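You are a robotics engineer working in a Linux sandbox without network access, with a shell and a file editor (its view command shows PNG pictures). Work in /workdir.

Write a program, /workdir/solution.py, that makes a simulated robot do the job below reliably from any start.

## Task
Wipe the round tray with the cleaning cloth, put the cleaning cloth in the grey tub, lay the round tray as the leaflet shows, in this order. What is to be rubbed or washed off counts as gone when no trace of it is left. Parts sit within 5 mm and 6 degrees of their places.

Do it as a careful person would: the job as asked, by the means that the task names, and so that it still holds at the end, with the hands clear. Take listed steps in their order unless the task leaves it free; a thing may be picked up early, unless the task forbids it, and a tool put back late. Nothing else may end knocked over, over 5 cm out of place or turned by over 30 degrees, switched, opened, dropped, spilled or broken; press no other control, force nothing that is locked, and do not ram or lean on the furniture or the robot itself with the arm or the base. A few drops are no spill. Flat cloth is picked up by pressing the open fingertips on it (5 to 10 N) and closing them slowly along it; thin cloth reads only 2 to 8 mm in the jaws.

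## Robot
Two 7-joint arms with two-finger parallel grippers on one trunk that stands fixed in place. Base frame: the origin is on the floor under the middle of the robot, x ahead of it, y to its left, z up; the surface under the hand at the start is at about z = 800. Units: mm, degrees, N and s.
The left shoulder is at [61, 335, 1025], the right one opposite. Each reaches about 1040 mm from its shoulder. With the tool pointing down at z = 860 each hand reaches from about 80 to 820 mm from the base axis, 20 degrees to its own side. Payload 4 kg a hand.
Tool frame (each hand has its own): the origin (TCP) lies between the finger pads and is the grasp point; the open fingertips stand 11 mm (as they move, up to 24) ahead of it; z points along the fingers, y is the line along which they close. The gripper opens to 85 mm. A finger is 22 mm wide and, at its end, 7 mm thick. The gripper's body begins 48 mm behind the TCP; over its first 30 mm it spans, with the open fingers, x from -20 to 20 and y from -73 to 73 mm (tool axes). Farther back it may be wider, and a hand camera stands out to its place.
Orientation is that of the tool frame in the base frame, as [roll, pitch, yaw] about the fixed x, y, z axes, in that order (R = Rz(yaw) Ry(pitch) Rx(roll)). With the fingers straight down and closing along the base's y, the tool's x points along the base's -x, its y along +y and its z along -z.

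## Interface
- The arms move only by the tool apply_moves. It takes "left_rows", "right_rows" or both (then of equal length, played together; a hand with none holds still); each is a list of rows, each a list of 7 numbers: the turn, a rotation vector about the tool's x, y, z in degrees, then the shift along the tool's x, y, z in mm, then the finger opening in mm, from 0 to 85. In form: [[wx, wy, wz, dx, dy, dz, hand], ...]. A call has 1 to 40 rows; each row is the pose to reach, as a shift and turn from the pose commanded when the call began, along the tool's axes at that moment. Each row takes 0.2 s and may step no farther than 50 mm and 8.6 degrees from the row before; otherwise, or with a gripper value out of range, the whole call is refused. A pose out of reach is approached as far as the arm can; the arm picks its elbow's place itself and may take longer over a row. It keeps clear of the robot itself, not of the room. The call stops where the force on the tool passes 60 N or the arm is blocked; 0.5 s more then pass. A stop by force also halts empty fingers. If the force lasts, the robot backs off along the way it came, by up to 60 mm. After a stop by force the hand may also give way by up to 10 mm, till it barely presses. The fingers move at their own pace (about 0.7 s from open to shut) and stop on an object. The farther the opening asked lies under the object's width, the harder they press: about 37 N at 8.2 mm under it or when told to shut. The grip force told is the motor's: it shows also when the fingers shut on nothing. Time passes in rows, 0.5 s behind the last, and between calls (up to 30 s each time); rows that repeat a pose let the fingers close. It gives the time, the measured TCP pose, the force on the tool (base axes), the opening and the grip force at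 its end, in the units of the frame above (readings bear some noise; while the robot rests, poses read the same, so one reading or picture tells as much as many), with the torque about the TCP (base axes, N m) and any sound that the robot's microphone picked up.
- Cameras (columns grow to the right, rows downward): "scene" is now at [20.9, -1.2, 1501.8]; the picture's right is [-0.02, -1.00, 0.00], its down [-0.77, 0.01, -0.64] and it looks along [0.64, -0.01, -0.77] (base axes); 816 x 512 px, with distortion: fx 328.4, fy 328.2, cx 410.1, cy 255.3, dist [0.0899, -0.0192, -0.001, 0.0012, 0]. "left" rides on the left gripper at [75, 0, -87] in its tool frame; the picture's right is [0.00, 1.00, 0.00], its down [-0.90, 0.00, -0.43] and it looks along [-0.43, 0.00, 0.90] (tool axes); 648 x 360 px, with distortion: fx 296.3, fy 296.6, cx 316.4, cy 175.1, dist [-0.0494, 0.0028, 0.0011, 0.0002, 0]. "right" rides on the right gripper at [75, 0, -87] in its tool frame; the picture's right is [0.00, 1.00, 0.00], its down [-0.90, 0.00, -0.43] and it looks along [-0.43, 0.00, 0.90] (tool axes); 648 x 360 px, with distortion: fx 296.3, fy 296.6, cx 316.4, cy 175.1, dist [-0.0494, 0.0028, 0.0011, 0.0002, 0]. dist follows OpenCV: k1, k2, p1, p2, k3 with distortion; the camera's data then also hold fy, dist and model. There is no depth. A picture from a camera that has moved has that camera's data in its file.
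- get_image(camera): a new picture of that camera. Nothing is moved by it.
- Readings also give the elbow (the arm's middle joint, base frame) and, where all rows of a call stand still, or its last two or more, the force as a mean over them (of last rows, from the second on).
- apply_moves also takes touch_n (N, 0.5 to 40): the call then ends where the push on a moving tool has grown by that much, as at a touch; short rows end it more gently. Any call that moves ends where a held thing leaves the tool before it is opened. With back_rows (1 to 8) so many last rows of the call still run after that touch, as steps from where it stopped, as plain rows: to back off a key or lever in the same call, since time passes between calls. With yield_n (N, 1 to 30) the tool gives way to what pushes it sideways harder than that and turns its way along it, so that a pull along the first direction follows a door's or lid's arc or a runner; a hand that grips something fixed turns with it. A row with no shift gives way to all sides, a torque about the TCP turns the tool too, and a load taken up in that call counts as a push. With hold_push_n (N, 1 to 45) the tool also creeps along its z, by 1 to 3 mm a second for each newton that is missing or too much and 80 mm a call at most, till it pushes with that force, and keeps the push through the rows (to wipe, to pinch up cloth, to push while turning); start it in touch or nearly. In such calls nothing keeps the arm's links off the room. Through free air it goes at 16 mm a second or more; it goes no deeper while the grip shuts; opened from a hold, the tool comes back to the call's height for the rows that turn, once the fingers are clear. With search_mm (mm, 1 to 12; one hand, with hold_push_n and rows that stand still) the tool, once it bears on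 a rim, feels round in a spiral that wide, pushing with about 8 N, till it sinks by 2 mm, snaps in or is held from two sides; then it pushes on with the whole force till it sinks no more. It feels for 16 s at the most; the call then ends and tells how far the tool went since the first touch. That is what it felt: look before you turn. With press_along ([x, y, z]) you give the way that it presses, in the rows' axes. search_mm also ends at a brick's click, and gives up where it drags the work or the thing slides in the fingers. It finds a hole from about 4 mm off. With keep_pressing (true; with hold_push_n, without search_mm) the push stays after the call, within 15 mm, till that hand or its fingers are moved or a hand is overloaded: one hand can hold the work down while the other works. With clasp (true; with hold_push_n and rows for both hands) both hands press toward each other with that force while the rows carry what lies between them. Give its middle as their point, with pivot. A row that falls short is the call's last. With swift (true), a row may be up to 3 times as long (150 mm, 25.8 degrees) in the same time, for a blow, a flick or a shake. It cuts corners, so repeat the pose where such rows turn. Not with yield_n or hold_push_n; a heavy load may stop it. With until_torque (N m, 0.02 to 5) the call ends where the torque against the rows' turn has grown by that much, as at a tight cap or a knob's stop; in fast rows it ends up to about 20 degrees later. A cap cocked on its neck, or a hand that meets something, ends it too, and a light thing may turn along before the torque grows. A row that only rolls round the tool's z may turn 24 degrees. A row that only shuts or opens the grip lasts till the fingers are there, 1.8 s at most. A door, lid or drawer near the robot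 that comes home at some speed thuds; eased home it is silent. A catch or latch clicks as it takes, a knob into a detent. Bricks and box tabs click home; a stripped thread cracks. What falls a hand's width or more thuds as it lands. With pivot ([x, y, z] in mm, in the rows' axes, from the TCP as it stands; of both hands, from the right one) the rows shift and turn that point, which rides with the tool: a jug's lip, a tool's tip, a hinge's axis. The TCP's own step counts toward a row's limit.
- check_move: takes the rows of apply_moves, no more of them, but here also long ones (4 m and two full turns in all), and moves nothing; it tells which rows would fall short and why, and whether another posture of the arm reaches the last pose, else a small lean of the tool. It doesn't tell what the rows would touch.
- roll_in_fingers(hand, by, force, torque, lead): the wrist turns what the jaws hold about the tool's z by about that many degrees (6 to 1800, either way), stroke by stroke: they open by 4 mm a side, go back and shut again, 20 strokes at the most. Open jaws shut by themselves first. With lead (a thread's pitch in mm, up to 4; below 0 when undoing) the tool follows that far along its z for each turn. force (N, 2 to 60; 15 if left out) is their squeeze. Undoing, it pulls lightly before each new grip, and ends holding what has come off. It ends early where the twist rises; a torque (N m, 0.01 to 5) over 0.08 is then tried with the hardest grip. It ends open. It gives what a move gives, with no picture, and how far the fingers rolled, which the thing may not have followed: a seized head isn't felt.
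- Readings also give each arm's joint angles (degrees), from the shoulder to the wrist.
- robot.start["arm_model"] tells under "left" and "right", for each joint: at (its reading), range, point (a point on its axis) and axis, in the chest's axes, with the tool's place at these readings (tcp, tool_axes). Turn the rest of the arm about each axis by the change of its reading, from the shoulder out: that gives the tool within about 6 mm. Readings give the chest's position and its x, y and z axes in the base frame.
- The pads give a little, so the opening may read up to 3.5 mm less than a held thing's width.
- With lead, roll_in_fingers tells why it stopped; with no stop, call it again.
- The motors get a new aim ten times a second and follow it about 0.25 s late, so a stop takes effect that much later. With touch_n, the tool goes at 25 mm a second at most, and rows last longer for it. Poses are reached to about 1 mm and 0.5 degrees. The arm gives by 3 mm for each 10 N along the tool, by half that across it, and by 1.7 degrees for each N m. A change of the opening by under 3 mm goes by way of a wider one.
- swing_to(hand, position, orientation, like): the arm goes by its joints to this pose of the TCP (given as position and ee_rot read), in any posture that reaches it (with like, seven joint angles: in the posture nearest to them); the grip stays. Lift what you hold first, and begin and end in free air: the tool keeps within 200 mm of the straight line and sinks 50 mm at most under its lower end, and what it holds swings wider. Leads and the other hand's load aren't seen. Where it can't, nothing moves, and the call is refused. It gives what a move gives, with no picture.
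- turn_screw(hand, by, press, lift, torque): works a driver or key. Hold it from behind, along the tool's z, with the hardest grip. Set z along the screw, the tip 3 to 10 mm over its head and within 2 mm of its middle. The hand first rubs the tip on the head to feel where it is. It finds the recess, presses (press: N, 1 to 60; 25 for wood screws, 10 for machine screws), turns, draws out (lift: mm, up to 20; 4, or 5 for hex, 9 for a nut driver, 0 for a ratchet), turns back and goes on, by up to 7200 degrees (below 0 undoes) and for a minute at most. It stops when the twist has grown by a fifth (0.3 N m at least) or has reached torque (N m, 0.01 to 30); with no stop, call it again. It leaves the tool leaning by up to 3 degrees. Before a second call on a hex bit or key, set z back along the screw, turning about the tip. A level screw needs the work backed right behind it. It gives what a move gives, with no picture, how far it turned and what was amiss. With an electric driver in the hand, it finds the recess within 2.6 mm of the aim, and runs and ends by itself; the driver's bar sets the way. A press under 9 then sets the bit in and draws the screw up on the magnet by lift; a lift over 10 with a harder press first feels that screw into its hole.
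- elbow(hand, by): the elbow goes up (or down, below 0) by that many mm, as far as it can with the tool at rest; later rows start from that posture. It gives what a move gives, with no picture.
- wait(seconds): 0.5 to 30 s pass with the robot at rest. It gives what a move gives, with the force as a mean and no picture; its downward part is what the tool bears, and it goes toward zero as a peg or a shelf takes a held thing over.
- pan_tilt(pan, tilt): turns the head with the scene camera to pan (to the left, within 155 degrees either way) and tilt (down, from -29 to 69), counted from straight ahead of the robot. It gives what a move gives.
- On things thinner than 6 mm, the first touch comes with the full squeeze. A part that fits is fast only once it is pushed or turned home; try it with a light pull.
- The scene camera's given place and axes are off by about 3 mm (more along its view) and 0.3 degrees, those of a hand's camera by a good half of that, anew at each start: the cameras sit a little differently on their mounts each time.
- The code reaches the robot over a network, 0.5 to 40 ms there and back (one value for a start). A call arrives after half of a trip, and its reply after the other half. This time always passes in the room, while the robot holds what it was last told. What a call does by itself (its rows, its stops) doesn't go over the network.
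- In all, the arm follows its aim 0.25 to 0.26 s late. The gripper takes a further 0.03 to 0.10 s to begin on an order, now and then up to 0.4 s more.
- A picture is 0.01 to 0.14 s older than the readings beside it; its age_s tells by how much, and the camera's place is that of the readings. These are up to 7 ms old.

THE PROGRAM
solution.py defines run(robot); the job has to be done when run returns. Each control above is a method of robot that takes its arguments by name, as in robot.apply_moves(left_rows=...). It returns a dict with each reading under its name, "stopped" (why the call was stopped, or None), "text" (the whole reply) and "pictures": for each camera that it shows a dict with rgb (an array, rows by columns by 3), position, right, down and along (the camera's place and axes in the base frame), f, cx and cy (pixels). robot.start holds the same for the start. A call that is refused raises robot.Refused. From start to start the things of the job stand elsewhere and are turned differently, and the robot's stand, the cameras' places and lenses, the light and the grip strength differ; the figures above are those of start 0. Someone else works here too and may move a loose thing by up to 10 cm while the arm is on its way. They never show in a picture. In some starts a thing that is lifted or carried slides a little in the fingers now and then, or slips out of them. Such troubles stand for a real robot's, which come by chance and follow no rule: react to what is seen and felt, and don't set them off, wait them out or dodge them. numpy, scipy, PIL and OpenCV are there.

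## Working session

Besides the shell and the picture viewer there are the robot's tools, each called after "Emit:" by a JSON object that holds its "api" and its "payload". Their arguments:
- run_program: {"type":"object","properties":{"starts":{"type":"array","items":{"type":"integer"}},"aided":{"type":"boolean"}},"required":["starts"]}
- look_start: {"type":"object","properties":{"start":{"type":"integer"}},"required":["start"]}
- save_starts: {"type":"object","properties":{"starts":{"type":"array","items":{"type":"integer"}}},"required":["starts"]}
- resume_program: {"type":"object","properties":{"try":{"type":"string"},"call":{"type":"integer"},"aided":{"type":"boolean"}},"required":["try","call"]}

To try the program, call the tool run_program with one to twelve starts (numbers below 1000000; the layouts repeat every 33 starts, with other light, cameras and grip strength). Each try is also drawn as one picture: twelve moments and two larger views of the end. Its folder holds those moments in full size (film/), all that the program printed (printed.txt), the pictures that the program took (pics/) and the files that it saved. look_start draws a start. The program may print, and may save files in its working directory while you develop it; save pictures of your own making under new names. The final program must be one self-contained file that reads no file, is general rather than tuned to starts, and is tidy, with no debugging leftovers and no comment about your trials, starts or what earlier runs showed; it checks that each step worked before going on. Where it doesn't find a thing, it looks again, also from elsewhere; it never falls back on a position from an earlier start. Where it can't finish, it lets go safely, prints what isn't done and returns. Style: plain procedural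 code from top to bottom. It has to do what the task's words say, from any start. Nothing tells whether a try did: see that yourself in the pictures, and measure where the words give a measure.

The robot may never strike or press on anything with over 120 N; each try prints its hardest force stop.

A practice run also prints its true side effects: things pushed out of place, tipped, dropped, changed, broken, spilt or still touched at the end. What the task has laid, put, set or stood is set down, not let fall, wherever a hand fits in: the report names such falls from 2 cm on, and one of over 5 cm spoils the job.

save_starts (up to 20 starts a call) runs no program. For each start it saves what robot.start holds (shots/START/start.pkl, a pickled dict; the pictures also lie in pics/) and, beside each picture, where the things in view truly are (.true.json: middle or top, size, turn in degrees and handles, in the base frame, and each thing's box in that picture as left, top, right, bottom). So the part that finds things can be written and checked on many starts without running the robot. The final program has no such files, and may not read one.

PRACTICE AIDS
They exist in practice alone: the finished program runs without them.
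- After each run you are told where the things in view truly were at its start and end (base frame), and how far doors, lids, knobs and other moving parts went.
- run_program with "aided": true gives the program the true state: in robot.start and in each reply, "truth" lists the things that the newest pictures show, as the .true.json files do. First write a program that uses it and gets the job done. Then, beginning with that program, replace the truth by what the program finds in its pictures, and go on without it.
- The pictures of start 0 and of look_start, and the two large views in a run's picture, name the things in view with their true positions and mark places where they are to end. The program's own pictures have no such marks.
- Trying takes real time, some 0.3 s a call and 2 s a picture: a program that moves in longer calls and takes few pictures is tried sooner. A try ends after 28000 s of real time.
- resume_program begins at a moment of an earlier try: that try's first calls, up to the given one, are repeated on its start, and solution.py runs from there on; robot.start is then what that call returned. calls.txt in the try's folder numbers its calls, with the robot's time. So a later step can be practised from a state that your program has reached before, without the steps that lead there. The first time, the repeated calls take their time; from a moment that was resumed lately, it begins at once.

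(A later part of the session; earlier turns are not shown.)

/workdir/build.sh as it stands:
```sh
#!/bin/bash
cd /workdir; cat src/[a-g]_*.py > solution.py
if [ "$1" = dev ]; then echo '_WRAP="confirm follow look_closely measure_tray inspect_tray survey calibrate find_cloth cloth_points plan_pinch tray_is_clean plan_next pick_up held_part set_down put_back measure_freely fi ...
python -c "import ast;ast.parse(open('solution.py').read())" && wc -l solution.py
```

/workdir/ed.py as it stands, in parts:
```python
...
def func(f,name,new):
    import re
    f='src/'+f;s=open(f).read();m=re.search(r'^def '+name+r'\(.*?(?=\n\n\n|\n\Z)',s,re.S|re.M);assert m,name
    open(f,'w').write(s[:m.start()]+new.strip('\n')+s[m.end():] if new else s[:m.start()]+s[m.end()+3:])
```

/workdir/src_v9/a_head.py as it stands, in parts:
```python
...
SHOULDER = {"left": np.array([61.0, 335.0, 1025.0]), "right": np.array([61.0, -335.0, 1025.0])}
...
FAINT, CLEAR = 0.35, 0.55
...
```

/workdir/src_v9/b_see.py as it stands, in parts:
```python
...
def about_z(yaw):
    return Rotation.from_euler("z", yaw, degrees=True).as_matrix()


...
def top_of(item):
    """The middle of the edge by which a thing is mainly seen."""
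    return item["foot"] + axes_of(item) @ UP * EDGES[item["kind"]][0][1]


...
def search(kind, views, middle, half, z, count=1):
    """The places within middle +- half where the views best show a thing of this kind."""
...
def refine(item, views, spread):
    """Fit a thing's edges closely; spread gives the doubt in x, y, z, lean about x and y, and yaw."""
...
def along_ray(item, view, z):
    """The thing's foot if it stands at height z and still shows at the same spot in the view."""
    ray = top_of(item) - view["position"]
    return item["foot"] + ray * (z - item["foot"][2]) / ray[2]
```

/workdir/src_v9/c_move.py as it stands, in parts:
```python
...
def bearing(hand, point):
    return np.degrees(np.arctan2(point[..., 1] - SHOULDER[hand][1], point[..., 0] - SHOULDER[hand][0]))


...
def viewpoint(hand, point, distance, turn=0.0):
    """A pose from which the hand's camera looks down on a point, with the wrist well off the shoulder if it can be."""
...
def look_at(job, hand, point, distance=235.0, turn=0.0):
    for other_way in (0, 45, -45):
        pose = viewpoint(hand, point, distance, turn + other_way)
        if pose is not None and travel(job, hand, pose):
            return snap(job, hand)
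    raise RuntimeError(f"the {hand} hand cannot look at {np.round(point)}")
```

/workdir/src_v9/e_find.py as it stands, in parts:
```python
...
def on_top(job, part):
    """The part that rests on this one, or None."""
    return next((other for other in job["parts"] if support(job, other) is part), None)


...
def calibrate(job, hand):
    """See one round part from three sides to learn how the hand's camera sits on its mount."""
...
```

Emit:
{"api": "run_program", "payload": {"starts": [660,681,604,417,405,669], "aided": true}}

```text
start 660: the program ran to its end; ended at 139 s after 83 calls; force stops 0; side effects: none; picture: runs/026_start660/film.png
truly, at the start (base frame, mm): cleaning cloth middle [736.0, -196.0, 818.0]; round tray middle [742.0, -195.0, 815.0], turned -90.0 degrees; cloth tub top [495.0, -261.0, 804.0], turned -89.0 degrees; coaster middle [389.0, 30.0, 810.0], turned -90.0 degrees; tooth beaker middle [481.0, 30.0, 848.0], turned -90.0 degrees; coaster middle [389.0, -60.0, 810.0], turned -90.0 degrees; tooth beaker middle [481.0, -60.0, 848.0], turned -90.0 degrees; oblong soap dish middle [571.0, 145.0, 806.0], turned 77.0 degrees; wrapped soap middle [389.0, 113.0, 815.0], turned -90.0 degrees; cotton pad jar middle [571.0, 325.0, 830.0], turned -92.0 degrees; jar lid middle [481.0, 154.0, 819.0], turned 119.0 degrees; steel service tray middle [435.0, 75.0, 807.0], turned -90.0 degrees; grey tub middle [495.0, -261.0, 827.0], turned -89.0 degrees
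truly, at the end (base frame, mm): cleaning cloth middle [736.0, -196.0, 818.0]; round tray middle [742.0, -195.0, 815.0], turned -90.0 degrees; cloth tub top [495.0, -261.0, 804.0], turned -89.0 degrees; coaster middle [389.0, 30.0, 810.0], turned -90.0 degrees; tooth beaker middle [454.0, 89.0, 848.0], turned -92.0 degrees; coaster middle [389.0, -60.0, 810.0], turned -90.0 degrees; tooth beaker middle [481.0, -60.0, 848.0], turned -90.0 degrees; oblong soap dish middle [571.0, 145.0, 806.0], turned 77.0 degrees; wrapped soap middle [389.0, 113.0, 815.0], turned -90.0 degrees; jar lid middle [481.0, 154.0, 819.0], turned 119.0 degrees; steel service tray middle [435.0, 75.0, 807.0], turned -90.0 degrees; grey tub middle [495.0, -261.0, 827.0], turned -89.0 degrees
truly, parts that move: amenity box lid turns from 0 (shut) to 100 (open) degrees: -0 at the start, -0 to -0 on the way, -0 at the end; towel ring turns from 0 (shut) to 100 (open) degrees: 0 at the start, 0 to 0 on the way, 0 at the end

start 681: the program ran to its end; ended at 179 s after 102 calls; force stops 0; side effects: none; picture: runs/026_start681/film.png
truly, at the start (base frame, mm): cleaning cloth middle [736.0, -246.0, 818.0]; round tray middle [742.0, -245.0, 815.0], turned -90.0 degrees; cloth tub top [472.0, -315.0, 804.0], turned -93.0 degrees; coaster middle [573.0, -35.0, 806.0], turned 32.0 degrees; tooth beaker middle [560.0, 163.0, 844.0], turned 11.0 degrees; coaster middle [389.0, -110.0, 810.0], turned -90.0 degrees; tooth beaker middle [578.0, 77.0, 844.0], turned 161.0 degrees; oblong soap dish middle [580.0, 333.0, 806.0], turned -159.0 degrees; wrapped soap middle [360.0, 84.0, 815.0], turned -94.0 degrees; cotton pad jar middle [481.0, 155.0, 834.0], turned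 -90.0 degrees; jar lid middle [456.0, -28.0, 819.0], turned 156.0 degrees; steel service tray middle [435.0, 25.0, 807.0], turned -90.0 degrees; grey tub middle [472.0, -315.0, 827.0], turned -93.0 degrees
truly, at the end (base frame, mm): cleaning cloth middle [736.0, -246.0, 818.0]; round tray middle [742.0, -245.0, 815.0], turned -90.0 degrees; cloth tub top [472.0, -315.0, 804.0], turned -93.0 degrees; coaster middle [573.0, -35.0, 806.0], turned 32.0 degrees; tooth beaker middle [560.0, 163.0, 844.0], turned 11.0 degrees; coaster middle [389.0, -110.0, 810.0], turned -90.0 degrees; tooth beaker middle [578.0, 77.0, 844.0], turned 161.0 degrees; oblong soap dish middle [580.0, 333.0, 806.0], turned -159.0 degrees; wrapped soap middle [360.0, 84.0, 815.0], turned -94.0 degrees; cotton pad jar middle [481.0, 155.0, 834.0], turned -90.0 degrees; jar lid middle [456.0, -28.0, 819.0], turned 156.0 degrees; steel service tray middle [435.0, 25.0, 807.0], turned -90.0 degrees; grey tub middle [472.0, -315.0, 827.0], turned -93.0 degrees; towel ring middle [260.0, -300.0, 670.0], turned to 0.0 degrees (shut 0.0, open 100.0)
truly, parts that move: amenity box lid turns from 0 (shut) to 100 (open) degrees: -0 at the start, -0 to -0 on the way, -0 at the end; towel ring turns from 0 (shut) to 100 (open) degrees: 0 at the start, 0 to 0 on the way, 0 at the end

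start 604: the program ran to its end; ended at 162 s after 94 calls; force stops 0; side effects: none; picture: runs/026_start604/film.png
truly, at the start (base frame, mm): cleaning cloth middle [686.0, -196.0, 818.0]; round tray middle [692.0, -195.0, 815.0], turned -90.0 degrees; cloth tub top [389.0, -260.0, 804.0], turned -99.0 degrees; coaster middle [475.0, 395.0, 806.0], turned 54.0 degrees; tooth beaker middle [522.0, 17.0, 844.0], turned -97.0 degrees; coaster middle [527.0, 184.0, 806.0], turned -121.0 degrees; tooth beaker middle [428.0, -6.0, 848.0], turned -95.0 degrees; oblong soap dish middle [334.0, 188.0, 810.0], turned -90.0 degrees; wrapped soap middle [319.0, 75.0, 815.0], turned 135.0 degrees; cotton pad jar middle [417.0, 160.0, 834.0], turned -58.0 degrees; jar lid middle [329.0, -12.0, 819.0], turned -92.0 degrees; steel service tray middle [380.0, 58.0, 807.0], turned -90.0 degrees; grey tub middle [389.0, -260.0, 827.0], turned -99.0 degrees
truly, at the end (base frame, mm): cleaning cloth middle [686.0, -196.0, 818.0]; round tray middle [692.0, -195.0, 815.0], turned -90.0 degrees; cloth tub top [389.0, -260.0, 804.0], turned -99.0 degrees; coaster middle [475.0, 395.0, 806.0], turned 54.0 degrees; tooth beaker middle [522.0, 17.0, 844.0], turned -97.0 degrees; coaster middle [527.0, 184.0, 806.0], turned -121.0 degrees; tooth beaker middle [428.0, -6.0, 848.0], turned -95.0 degrees; oblong soap dish middle [334.0, 188.0, 810.0], turned -90.0 degrees; wrapped soap middle [319.0, 75.0, 815.0], turned 135.0 degrees; cotton pad jar middle [417.0, 160.0, 834.0], turned -58.0 degrees; jar lid middle [329.0, -12.0, 819.0], turned -92.0 degrees; steel service tray middle [380.0, 58.0, 807.0], turned -90.0 degrees; grey tub middle [389.0, -260.0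, 827.0], turned -99.0 degrees
truly, parts that move: amenity box lid turns from 0 (shut) to 100 (open) degrees: -0 at the start, -0 to -0 on the way, -0 at the end; towel ring turns from 0 (shut) to 100 (open) degrees: 0 at the start, 0 to 0 on the way, 0 at the end; basin stopper slides from 0 (shut) to 13 (open) mm: 13 at the start, 13 to 13 on the way, 13 at the end

start 417: the program ran to its end; ended at 155 s after 89 calls; force stops 0; side effects: none; picture: runs/026_start417/film.png
truly, at the start (base frame, mm): cleaning cloth middle [736.0, -246.0, 818.0]; round tray middle [742.0, -245.0, 815.0], turned -90.0 degrees; cloth tub top [472.0, -315.0, 804.0], turned -93.0 degrees; coaster middle [573.0, -35.0, 806.0], turned 32.0 degrees; tooth beaker middle [560.0, 163.0, 844.0], turned 11.0 degrees; coaster middle [389.0, -110.0, 810.0], turned -90.0 degrees; tooth beaker middle [578.0, 77.0, 844.0], turned 161.0 degrees; oblong soap dish middle [580.0, 333.0, 806.0], turned -159.0 degrees; wrapped soap middle [360.0, 84.0, 815.0], turned -94.0 degrees; cotton pad jar middle [481.0, 155.0, 834.0], turned -90.0 degrees; jar lid middle [456.0, -28.0, 819.0], turned 156.0 degrees; grey tub middle [472.0, -315.0, 827.0], turned -93.0 degrees; steel service tray middle [435.0, 25.0, 807.0], turned -90.0 degrees
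truly, at the end (base frame, mm): cleaning cloth middle [736.0, -246.0, 818.0]; round tray middle [742.0, -245.0, 815.0], turned -90.0 degrees; cloth tub top [472.0, -315.0, 804.0], turned -93.0 degrees; coaster middle [573.0, -35.0, 806.0], turned 32.0 degrees; tooth beaker middle [560.0, 163.0, 844.0], turned 11.0 degrees; coaster middle [389.0, -110.0, 810.0], turned -90.0 degrees; tooth beaker middle [578.0, 77.0, 844.0], turned 161.0 degrees; oblong soap dish middle [580.0, 333.0, 806.0], turned -159.0 degrees; wrapped soap middle [360.0, 84.0, 815.0], turned -94.0 degrees; cotton pad jar middle [481.0, 155.0, 834.0], turned -90.0 degrees; jar lid middle [456.0, -28.0, 819.0], turned 156.0 degrees; steel service tray middle [435.0, 25.0, 807.0], turned -90.0 degrees; grey tub middle [472.0, -315.0, 827.0], turned -93.0 degrees; towel ring middle [260.0, -300.0, 670.0], turned to 0.0 degrees (shut 0.0, open 100.0)
truly, parts that move: amenity box lid turns from 0 (shut) to 100 (open) degrees: -0 at the start, -0 to -0 on the way, -0 at the end; towel ring turns from 0 (shut) to 100 (open) degrees: 0 at the start, 0 to 0 on the way, 0 at the end

start 405: the program ran to its end; ended at 144 s after 80 calls; force stops 0; side effects: none; picture: runs/026_start405/film.png
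truly, at the start (base frame, mm): cleaning cloth middle [686.0, -146.0, 818.0]; round tray middle [692.0, -145.0, 815.0], turned -90.0 degrees; cloth tub top [378.0, -212.0, 804.0], turned -84.0 degrees; coaster middle [330.0, 133.0, 810.0], turned -105.0 degrees; tooth beaker middle [405.0, 378.0, 844.0], turned 66.0 degrees; coaster middle [339.0, -10.0, 810.0], turned -90.0 degrees; tooth beaker middle [433.0, 155.0, 848.0], turned 169.0 degrees; oblong soap dish middle [339.0, 255.0, 810.0], turned -90.0 degrees; wrapped soap middle [516.0, 218.0, 811.0], turned 80.0 degrees; cotton pad jar middle [431.0, 255.0, 834.0], turned -90.0 degrees; jar lid middle [527.0, 112.0, 815.0], turned 54.0 degrees; grey tub middle [378.0, -212.0, 827.0], turned -84.0 degrees; steel service tray middle [385.0, 125.0, 807.0], turned -90.0 degrees
truly, at the end (base frame, mm): cleaning cloth middle [686.0, -146.0, 818.0]; round tray middle [692.0, -145.0, 815.0], turned -90.0 degrees; cloth tub top [378.0, -212.0, 804.0], turned -84.0 degrees; coaster middle [330.0, 133.0, 810.0], turned -105.0 degrees; tooth beaker middle [405.0, 378.0, 844.0], turned 66.0 degrees; coaster middle [339.0, -10.0, 810.0], turned -90.0 degrees; tooth beaker middle [433.0, 155.0, 848.0], turned 169.0 degrees; oblong soap dish middle [339.0, 255.0, 810.0], turned -90.0 degrees; wrapped soap middle [516.0, 218.0, 811.0], turned 80.0 degrees; cotton pad jar middle [431.0, 255.0, 834.0], turned -90.0 degrees; jar lid middle [527.0, 112.0, 815.0], turned 54.0 degrees; steel service tray middle [385.0, 125.0, 807.0], turned -90.0 degrees; grey tub middle [378.0, -212.0, 827.0], turned -84.0 degrees
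truly, parts that move: amenity box lid turns from 0 (shut) to 100 (open) degrees: -0 at the start, -0 to -0 on the way, -0 at the end; towel ring turns from 0 (shut) to 100 (open) degrees: 0 at the start, 0 to 0 on the way, 0 at the end; basin stopper slides from 0 (shut) to 13 (open) mm: 13 at the start, 13 to 13 on the way, 13 at the end

start 669: the program ran to its end; ended at 139 s after 80 calls; force stops 0; side effects: none; picture: runs/026_start669/film.png
truly, at the start (base frame, mm): cleaning cloth middle [686.0, -146.0, 818.0]; round tray middle [692.0, -145.0, 815.0], turned -90.0 degrees; cloth tub top [378.0, -212.0, 804.0], turned -84.0 degrees; coaster middle [330.0, 133.0, 810.0], turned -105.0 degrees; tooth beaker middle [405.0, 378.0, 844.0], turned 66.0 degrees; coaster middle [339.0, -10.0, 810.0], turned -90.0 degrees; tooth beaker middle [433.0, 155.0, 848.0], turned 169.0 degrees; oblong soap dish middle [339.0, 255.0, 810.0], turned -90.0 degrees; wrapped soap middle [516.0, 218.0, 811.0], turned 80.0 degrees; cotton pad jar middle [431.0, 255.0, 834.0], turned -90.0 degrees; jar lid middle [527.0, 112.0, 815.0], turned 54.0 degrees; steel service tray middle [385.0, 125.0, 807.0], turned -90.0 degrees; grey tub middle [378.0, -212.0, 827.0], turned -84.0 degrees
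truly, at the end (base frame, mm): cleaning cloth middle [686.0, -146.0, 818.0]; round tray middle [692.0, -145.0, 815.0], turned -90.0 degrees; cloth tub top [378.0, -212.0, 804.0], turned -84.0 degrees; coaster middle [330.0, 133.0, 810.0], turned -105.0 degrees; tooth beaker middle [405.0, 378.0, 844.0], turned 66.0 degrees; coaster middle [339.0, -10.0, 810.0], turned -90.0 degrees; tooth beaker middle [433.0, 155.0, 848.0], turned 169.0 degrees; oblong soap dish middle [339.0, 255.0, 810.0], turned -90.0 degrees; wrapped soap middle [516.0, 218.0, 811.0], turned 80.0 degrees; cotton pad jar middle [431.0, 255.0, 834.0], turned -90.0 degrees; jar lid middle [527.0, 112.0, 815.0], turned 54.0 degrees; steel service tray middle [385.0, 125.0, 807.0], turned -90.0 degrees; grey tub middle [378.0, -212.0, 827.0], turned -84.0 degrees
truly, parts that move: amenity box lid turns from 0 (shut) to 100 (open) degrees: -0 at the start, -0 to -0 on the way, -0 at the end; towel ring turns from 0 (shut) to 100 (open) degrees: 0 at the start, 0 to 0 on the way, 0 at the end; basin stopper slides from 0 (shut) to 13 (open) mm: 13 at the start, 13 to 13 on the way, 13 at the end
```

```bash
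cd /workdir; for s in 660 681 604 417 405 669; do echo == $s; grep "CAL" runs/026_start$s/log.txt | cut -c12-190; done
```

```text
== 660
tray <tray [ 743.1 -194.2  800.2] y-0.0 s0.87 lean[-0.  0.]> tray err [1.1 0.8 0.2] tilt 0
right coaster shift [-1.6  1.2  1.2] res 0.57 sizez [ 0.4  4.6  2.2 -0.4] sc [84. 73. 96. 77.] coaster err [ 0.4 -0.4 -0.4] tilt 0
right beaker shift [-1.7  1.2  1.3] res 0.55 sizez [0.7 2.1 2.  0.1] sc [97. 93. 88. 98.] beaker err [ 0.7 -0.3  0. ] tilt 0
right lid shift [-1.3  1.3  0.3] res 0.42 sizez [-3.8  0.4 -1.4 -4.1] sc [98. 90. 97. 98.] lid err [ 0.3 -0.4  0.5] tilt 0
left lid shift [-0.3  0.6 -0.1] res 0.35 sizez [-5.6 -0.8 -2.7 -6.5] sc [98. 79. 96. 97.] lid err [-0.9 -0.2  0.5] tilt 0
left coaster shift [-0.3  0.5  0.7] res 0.23 sizez [0.1 2.4 0.4 0.8] sc [78. 94. 72. 89.] coaster err [-0.8 -0.2 -0.4] tilt 0
left jar shift [-0.5  0.9  0.9] res 0.22 sizez [-1.8  0.3 -0.6 -0.4] sc [93. 93. 91. 97.] jar err [-0.6  0.3  0. ] tilt 0
left beaker shift [ 3.5 11.6 -1.6] res 9.0 sizez [ 1.2  0.9 -1.5  1.7] sc [11. 17.  7. 11.] beaker err [ 23.2 -60.7   0. ] tilt 0
== 681
tray <tray [ 741.4 -243.2  798.4] y0.0 s0.97 lean[-0. -0.]> tray err [-0.6  1.8 -1.6] tilt 0
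right lid shift [ 0.3  1.  -1.3] res 0.16 sizez [-6.  -2.9 -3.4 -5.2] sc [98. 96. 95. 98.] lid err [-0.8  0.7  0.5] tilt 0
right coaster shift [ 0.1  0.8 -0.6] res 0.18 sizez [-2.4 -2.6  0.9 -2.2] sc [83. 72. 92. 80.] coaster err [-0.4  0.7 -0.4] tilt 0
right jar shift [ 0.1  1.1 -1. ] res 0.16 sizez [-6.8 -3.  -1.1 -2.3] sc [78. 82. 87. 89.] jar err [-0.   0.7  0. ] tilt 0
right beaker shift [ 0.   1.1 -0.6] res 0.13 sizez [-0.  -0.9  0.7  1.2] sc [94. 95. 87. 92.] beaker err [-0.3  0.5  0. ] tilt 0
left jar shift [-1.1 -1.4  0.1] res 0.27 sizez [-1.7 -0.4 -1.1 -1.2] sc [77. 84. 80. 90.] jar err [0.7 0.1 0. ] tilt 0
left beaker shift [-1.2 -1.3  0.6] res 0.19 sizez [2.  1.  2.6 2.1] sc [98. 89. 87. 98.] beaker err [ 0.9 -0.   0. ] tilt 0
left lid shift [-1.1 -1.4 -0.3] res 0.12 sizez [-4.5 -1.4 -2.  -4. ] sc [98. 96. 97. 98.] lid err [ 0.2 -0.2  0.5] tilt 0
left coaster shift [-1.4 -1.3  0.1] res 0.14 sizez [-0.9  2.1  0.3  0.4] sc [81. 91. 83. 86.] coaster err [ 0.3 -0.1 -0.4] tilt 0
== 604
tray <tray [ 690.6 -195.5  799.7] y0.0 s0.98 lean[-0. -0.]> tray err [-1.4 -0.5 -0.3] tilt 0
right beaker shift [ 1.3 -0.   1. ] res 0.12 sizez [-0.8 -1.   3.  -1.5] sc [93. 94. 88. 97.] beaker err [0.6 0.4 0. ] tilt 0
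right lid shift [ 1.4 -0.   0.1] res 0.29 sizez [-4.  -0.5 -1.  -3. ] sc [98. 89. 96. 98.] lid err [0.1 0.6 0.5] tilt 0
right jar shift [1.2 0.2 1.3] res 0.28 sizez [-4.5 -1.1 -0.1 -1.5] sc [79. 90. 89. 85.] jar err [0.4 0.7 0. ] tilt 0
left coaster shift [-0.2 -0.8 -0.4] res 0.23 sizez [1.  0.8 0.6 0.8] sc [94. 97. 97. 93.] coaster err [ 0.1 -0.8 -0.4] tilt 0
left beaker shift [-0.2 -0.7 -0.5] res 0.12 sizez [-1.7  0.8 -1.1 -1.8] sc [93. 90. 96. 92.] beaker err [ 0.1 -0.4  0. ] tilt 0
left lid shift [-0.2 -0.8 -1.2] res 0.17 sizez [-3.4 -1.8 -1.3 -3.9] sc [98. 97. 93. 98.] lid err [-0.2 -0.5  0.5] tilt 0
left jar shift [-0.3 -0.6 -1.1] res 0.15 sizez [-6.4 -2.8 -2.  -2.7] sc [65. 71. 85. 87.] jar err [-0.2 -0.5  0. ] tilt 0
== 417
tray <tray [ 742.1 -248.   798.6] y0.0 s0.98 lean[0. 0.]> tray err [ 0.1 -3.  -1.4] tilt 0
right lid shift [ 0.1 -1.3 -1. ] res 0.37 sizez [-4.2 -1.7 -2.2 -3.5] sc [98. 91. 97. 99.] lid err [-0.4 -1.2  0.5] tilt 0
right coaster shift [ 0.1 -1.6 -1.2] res 0.26 sizez [-2.1 -3.6  0.8 -1.6] sc [88. 69. 92. 80.] coaster err [-0.2 -1.4 -0.4] tilt 0
right jar shift [ 0.  -1.5 -1.4] res 0.2 sizez [-5.9 -3.4 -1.6 -2.1] sc [75. 79. 86. 85.] jar err [ 0.  -1.2  0. ] tilt 0
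right beaker shift [-0.1 -1.6 -0.6] res 0.14 sizez [-0.1 -0.8  0.5  1.2] sc [94. 91. 96. 96.] beaker err [-0.3 -1.2  0. ] tilt 0
left jar shift [ 1.4  0.2 -3.7] res 0.21 sizez [-6.3 -4.  -4.  -5.1] sc [72. 81. 69. 85.] jar err [-0.5 -0.4  0. ] tilt 0
left beaker shift [ 1.   0.2 -3.5] res 0.07 sizez [-2.4 -2.6 -2.  -2.3] sc [87. 82. 89. 88.] beaker err [-0.5 -0.1  0. ] tilt 0
left lid shift [ 1.3  0.1 -4.2] res 0.14 sizez [-7.9 -4.  -5.6 -7.2] sc [98. 96. 95. 97.] lid err [-0.9 -0.4  0.5] tilt 0
left coaster shift [ 1.2  0.3 -3.5] res 0.11 sizez [-3.7 -2.  -3.6 -3.7] sc [75. 95. 77. 73.] coaster err [-0.8 -0.5 -0.4] tilt 0
== 405
tray <tray [ 690.6 -145.5  794.4] y-0.0 s0.98 lean[0. 0.]> tray err [-1.4 -0.5 -5.6] tilt 0
right coaster shift [ 3.   1.  -4.4] res 0.25 sizez [-4.7 -3.9 -2.4 -5.9] sc [72. 73. 92. 66.] coaster err [ 0.1 -0.9 -0.4] tilt 0
right beaker shift [ 2.7  1.  -4.2] res 0.2 sizez [-5.3 -5.7 -3.2 -5.7] sc [82. 82. 79. 82.] beaker err [ 0.1 -1.1  0. ] tilt 0
right lid shift [ 2.9  0.9 -4.8] res 0.16 sizez [-8.  -3.4 -4.8 -6.9] sc [95. 94. 93. 97.] lid err [-0.1 -1.   0.5] tilt 0
left coaster shift [ 0.2  1.6 -2.7] res 0.11 sizez [-3.1 -0.4 -2.7 -3.2] sc [72. 87. 78. 81.] coaster err [-0.6  0.  -0.4] tilt 0
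left lid shift [ 0.5  1.6 -4. ] res 0.23 sizez [-4.5 -4.6 -1.9 -5. ] sc [97. 92. 92. 98.] lid err [-0.7 -0.   0.5] tilt 0
left beaker shift [ 0.3  1.6 -3.1] res 0.06 sizez [-3.1 -1.3 -3.3 -4.9] sc [91. 90. 93. 85.] beaker err [-0.6 -0.1  0. ] tilt 0
left jar shift [ 0.1  1.8 -3. ] res 0.31 sizez [-7.2 -3.3 -4.5 -5.5] sc [72. 82. 77. 83.] jar err [-0.5 -0.2  0. ] tilt 0
== 669
tray <tray [ 695.1 -143.2  803.8] y-0.0 s0.97 lean[0. 0.]> tray err [3.1 1.8 3.8] tilt 0
right coaster shift [-4.9 -0.2  3.4] res 0.5 sizez [5.3 5.  5.1 3.2] sc [83. 72. 90. 69.] coaster err [ 0.7  0.5 -0.4] tilt 0
right beaker shift [-5.3 -0.2  4.1] res 0.22 sizez [4.  3.3 5.5 3.8] sc [96. 97. 83. 92.] beaker err [0.5 0.3 0. ] tilt 0
right lid shift [-5.2  0.1  4.2] res 0.58 sizez [1.7 5.7 3.4 2.5] sc [96. 61. 91. 95.] lid err [0.5 0.5 0.5] tilt 0
left coaster shift [ 0.1 -1.1 -0.6] res 0.5 sizez [-0.3  1.2 -1.6 -0.9] sc [76. 91. 77. 80.] coaster err [-0.1 -0.6 -0.4] tilt 0
left beaker shift [-0. -1. -1.] res 0.27 sizez [-1.4  0.5 -2.5 -2.5] sc [93. 95. 94. 91.] beaker err [-0.  -0.5  0. ] tilt 0
left lid shift [ 0.2 -0.8 -2.2] res 0.29 sizez [-2.1 -2.4 -1.  -2.9] sc [97. 94. 92. 98.] lid err [-0.3 -0.5  0.5] tilt 0
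left jar shift [ 0.2 -1.  -1.6] res 0.18 sizez [-5.1 -1.8 -3.2 -3.5] sc [72. 83. 79. 88.] jar err [-0.2 -0.4  0. ] tilt 0
```

```bash
cd /workdir; cat > e1.py <<'EOF'
from ed import *
func('e_find.py','calibrate','''def calibrate(job, hand):
    """Take bearings on one part from four sides to learn how the hand's camera sits on its mount."""
    marks = [part for part in job["parts"] if not part["upset"] and on_top(job, part) is None]
    marks.sort(key=lambda part: (part["kind"] == "soap", abs(np.linalg.norm(part["foot"] - SHOULDER[hand]) - 520)))
    for part in marks:
        stances = [(top_of(part) + about_z(bearing(hand, part["foot"])) @ [0, side, 0], turn)
                   for side, turn in ((0, -80), (-110, 0), (110, 0), (0, 80))]
        if any(viewpoint(hand, spot, 225, turn) is None for spot, turn in stances):
            continue
        rows, seen = [], []
        for spot, turn in stances:
            view = look_at(job, hand, spot, 225, turn)
            rough = search(part["kind"], [view], part["foot"], (15, 15), part["foot"][2])[0]
            if rough["score"] < CLEAR:
                break
            foot = along_ray(refine(rough, [view], (1.5, 1.5, 4, 0, 0, 2)), view, part["foot"][2])
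            ray, axes = top_of(part) - view["position"], job[hand]["axes"]
            seen += list(foot[:2] - part["foot"][:2])
            rows += list(np.c_[np.eye(2), np.outer(ray[:2] / ray[2], axes[2]) - axes[:2]])
        else:
            answer = np.linalg.lstsq(np.array(rows), np.array(seen), rcond=None)[0]
            if np.abs(np.array(rows) @ answer - seen).max() < 1.2 and np.abs(answer[2:]).max() < 12:
                job[hand]["camera shift"] = answer[2:]
                return
''')
EOF
python e1.py; ./build.sh dev; awk 'length>120' src/[a-g]*.py; cat src/f_wipe.py
```

```text
1475 solution.py


# ---------------------------------------------------------------- wiping

def cloth_points(job, view, z):
    """Where the cloth shows on the level plane at height z: brighter than the round tray, or pinker than the rest."""
    grid, eye = plan_grid(job["tray"]["foot"] + [-130, 50, 0], (290, 240), 2), view["position"]
    colour = cv2.GaussianBlur(from_above(view, view["log"], grid, z), (0, 0), 0.8)
    free = from_above(view, view["free"], grid, z) > 0.9
    for part in job["parts"]:
        if part["kind"] == "lid":
            free &= beside(part, eye + (grid - eye) * (eye[2] - part["foot"][2] - 10) / (eye[2] - z)) > 8
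    rim = beside(job["tray"], eye + (grid - eye) * (eye[2] - COUNTER - SHAPE["tray"][3]) / (eye[2] - z))
    bright, pink = colour.max(axis=2), colour @ np.float32(PINK)
    pink = pink > np.median(pink[free & (rim > 5)]) + 0.085
    bright = bright > (np.percentile(bright[free & (rim < 0)], 35) + 0.45 if (free & (rim < 0)).any() else 0)
    cloth = free & np.where(rim < -8, bright, pink & (bright | (rim > 5)))
    cloth = cv2.morphologyEx(cloth.astype(np.uint8), cv2.MORPH_OPEN, np.ones((7, 7), np.uint8))
    count, labels = cv2.connectedComponents(cv2.dilate(cloth, np.ones((7, 7), np.uint8)))
    largest = np.bincount(labels[cloth > 0], minlength=count).argmax()
    return grid[(labels == largest) & (cloth > 0)]


def find_cloth(job):
    """The cloth's points, looked for on the round tray, at the tub and beside them."""
    for kind, shift in (("tray", (0, 0, 0)), ("tub", (30, 0, 0)), ("tray", (-170, 150, 0))):
        view = look_at(job, "right", job[kind]["foot"] + shift, 335)
        if not any(shift[1:]):
            job[kind] = follow(job[kind], view) or job[kind]
        points = cloth_points(job, view, COUNTER + 15)
        if len(points) > 900:
            return points
    raise RuntimeError("the cloth was not found")


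def plan_pinch(job, points):
    """A pose and opening near the cloth's middle at which the fingers meet nothing else."""
    middle, things = points.mean(axis=0), [job[kind] for kind in FLOOR] + job["parts"]
    spots = sorted(points[::23], key=lambda point: np.linalg.norm(point - middle))
    for spot, opening, heading in product([middle] + spots, (85, 55, 35), (0, 45, -45, 90, -90)):
        pose = np.r_[spot[:2], COUNTER + 8 + fingertip(opening), heading, 10]
        if in_reach("right", pose) and clearance(things, pose[:3] + hand_points(opening) @ tool_axes(pose).T) > 3:
            return pose, opening
    raise RuntimeError("the fingers cannot get at the cloth")


def holds_cloth(job):
    return job["right"]["opening"] == 0 and 1.5 < job["right"]["width"] < 45


def fetch_cloth(job):
    """Press the open fingertips on the cloth and close them slowly along it, unless it is in the hand already."""
    arm = job["right"]
    for _ in range(5):
        if holds_cloth(job):
            return
        if arm["opening"] == 0:
            let_go(job, "right", 60)
        pose, opening = plan_pinch(job, find_cloth(job))
        if not travel(job, "right", raised(pose, 50), opening):
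            continue
        move(job, "right", [raised(pose, -8)], touch_n=4)
        for _ in range(6):
            if not set_opening(job, "right", *np.arange(arm["width"] - 4.7, 0, -4.7), 0, 0, 0, 0, hold_push_n=8):
                break
        move(job, "right", [raised(arm["pose"], 30)], step=15, rest=1)
    if not holds_cloth(job):
        raise RuntimeError("the cloth could not be picked up")


def carry_cloth(job, pose):
    """Take the cloth to a pose, high enough for it to hang free on the way; false if it is lost."""
    arm = job["right"]
    over_tray = max(beside(job["tray"], arm["at"]), beside(job["tray"], pose[:3])) < 0
    height = max(pose[2], arm["at"][2], COUNTER + (60 if over_tray else 175 if arm["width"] > 9 else 260))
    for _ in range(3):
        stopped = move(job, "right", [at_height(arm["pose"], height), at_height(pose, height), pose], step=35, rest=2)
        if not stopped or not holds_cloth(job):
            return holds_cloth(job)
    raise RuntimeError(f"the cloth could not be carried ({stopped})")


def rub(job, rings):
    """Rub the cloth round the tray's floor in rings; false if it leaves the fingers."""
    arm, middle = job["right"], job["tray"]["foot"][:2] - [3, 0]
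    if carry_cloth(job, np.r_[middle + [rings[0], 0], COUNTER + 62, 0, 20]):
        move(job, "right", [at_height(arm["pose"], COUNTER + 26)], touch_n=3)
    for index, radius in enumerate(rings):
        if holds_cloth(job):
            angles = np.linspace(0, 2 * np.pi, max(9, int(radius * 0.23)) + 1) * (-1) ** index
            stops = [np.r_[middle + radius * np.array([np.cos(a), np.sin(a)]), arm["at"][2], 0, 20] for a in angles]
            move(job, "right", stops, step=30, hold_push_n=6, press_along=(-UP @ arm["axes"]).tolist())
    return holds_cloth(job)


def find_specks(job, view):
    """Maps of the tray's floor: where the view shows small bright points, and where it could show them."""
    grid, z = plan_grid(job["tray"]["foot"], (128, 128), 0.7), COUNTER + FLOOR["tray"]
    flat, free = (from_above(view, image, grid, z) for image in (mix(view, CONTRAST), view["free"]))
    floor = (free > 0.9) & (beside(job["tray"], grid) < -25)
    around = cv2.dilate(flat, cv2.circle(np.zeros((11, 11), np.uint8), (5, 5), 5, 1))
    floor &= around < np.median(flat[floor]) + 0.35
    specks = (flat - around > 0.06) & floor
    return [cv2.dilate(marks.astype(np.uint8), np.ones((7, 7), np.uint8)) for marks in (specks, floor)]


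def tray_is_clean(job):
    """Look at the tray past both sides of the cloth in the hand; unlike a glint, a speck stays at its spot."""
    maps = []
    for x, y in ((-10, 105), (-10, -105), (-90, -105), (-90, 105)):
        pose = np.r_[job["tray"]["foot"] + [x, y, 235], 0, 25]
        pose[:3] -= tool_axes(pose) @ CAMERA
        if not carry_cloth(job, pose):
            return False
        view = snap(job, "right")
        job["tray"] = follow(job["tray"], view) or job["tray"]
        maps.append(find_specks(job, view))
    specks, looks = np.sum(maps, axis=0)
    return (specks < np.clip(looks, 1, 2)).all()


def wipe_tray(job):
    """Wipe until no speck shows."""
    for rings in ((25, 55, 80, 99, 92, 67, 40, 12), (10, 35, 62, 88, 102, 96, 75, 48)) * 3:
        fetch_cloth(job)
        if rub(job, rings) and tray_is_clean(job):
            return
    carry_cloth(job, np.r_[job["tray"]["foot"][:2], COUNTER + 62, 0, 20])
    raise RuntimeError("the tray did not come clean")


def lower_cloth(job):
    """Lay the cloth in the hand on the floor of the tub."""
    above = np.r_[job["tub"]["foot"][:2], COUNTER + 175, wrap(job["tub"]["yaw"] + 90, 180), 0]
    for _ in range(3):
        if not carry_cloth(job, at_height(above, max(above[2], job["right"]["at"][2]))):
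            return
        job["tub"] = follow(job["tub"], snap(job, "right")) or job["tub"]
        above[:2], above[3] = job["tub"]["foot"][:2], wrap(job["tub"]["yaw"] + 90, 180)
        if np.linalg.norm((job["right"]["at"] - above[:3])[:2]) < 10:
            break
    move(job, "right", [at_height(above, job["right"]["at"][2]), at_height(above, COUNTER + 85)], step=25)
    move(job, "right", [at_height(above, COUNTER + 26)], touch_n=3)
    let_go(job, "right", 60)


def cloth_to_tub(job):
    """Put the cloth in the tub, and again if any of it shows on or beyond the rim."""
    for _ in range(4):
        fetch_cloth(job)
        lower_cloth(job)
        if job["right"]["opening"] == 0:
            let_go(job, "right", 60)
        view = look_at(job, "right", job["tub"]["foot"], 280)
        job["tub"] = follow(job["tub"], view) or job["tub"]
        points = cloth_points(job, view, COUNTER + SHAPE["tub"][3])
        if len(points) > 600 and (beside(job["tub"], points) > -2).sum() < 10:
            return
    raise RuntimeError("the cloth does not lie inside the tub")
```

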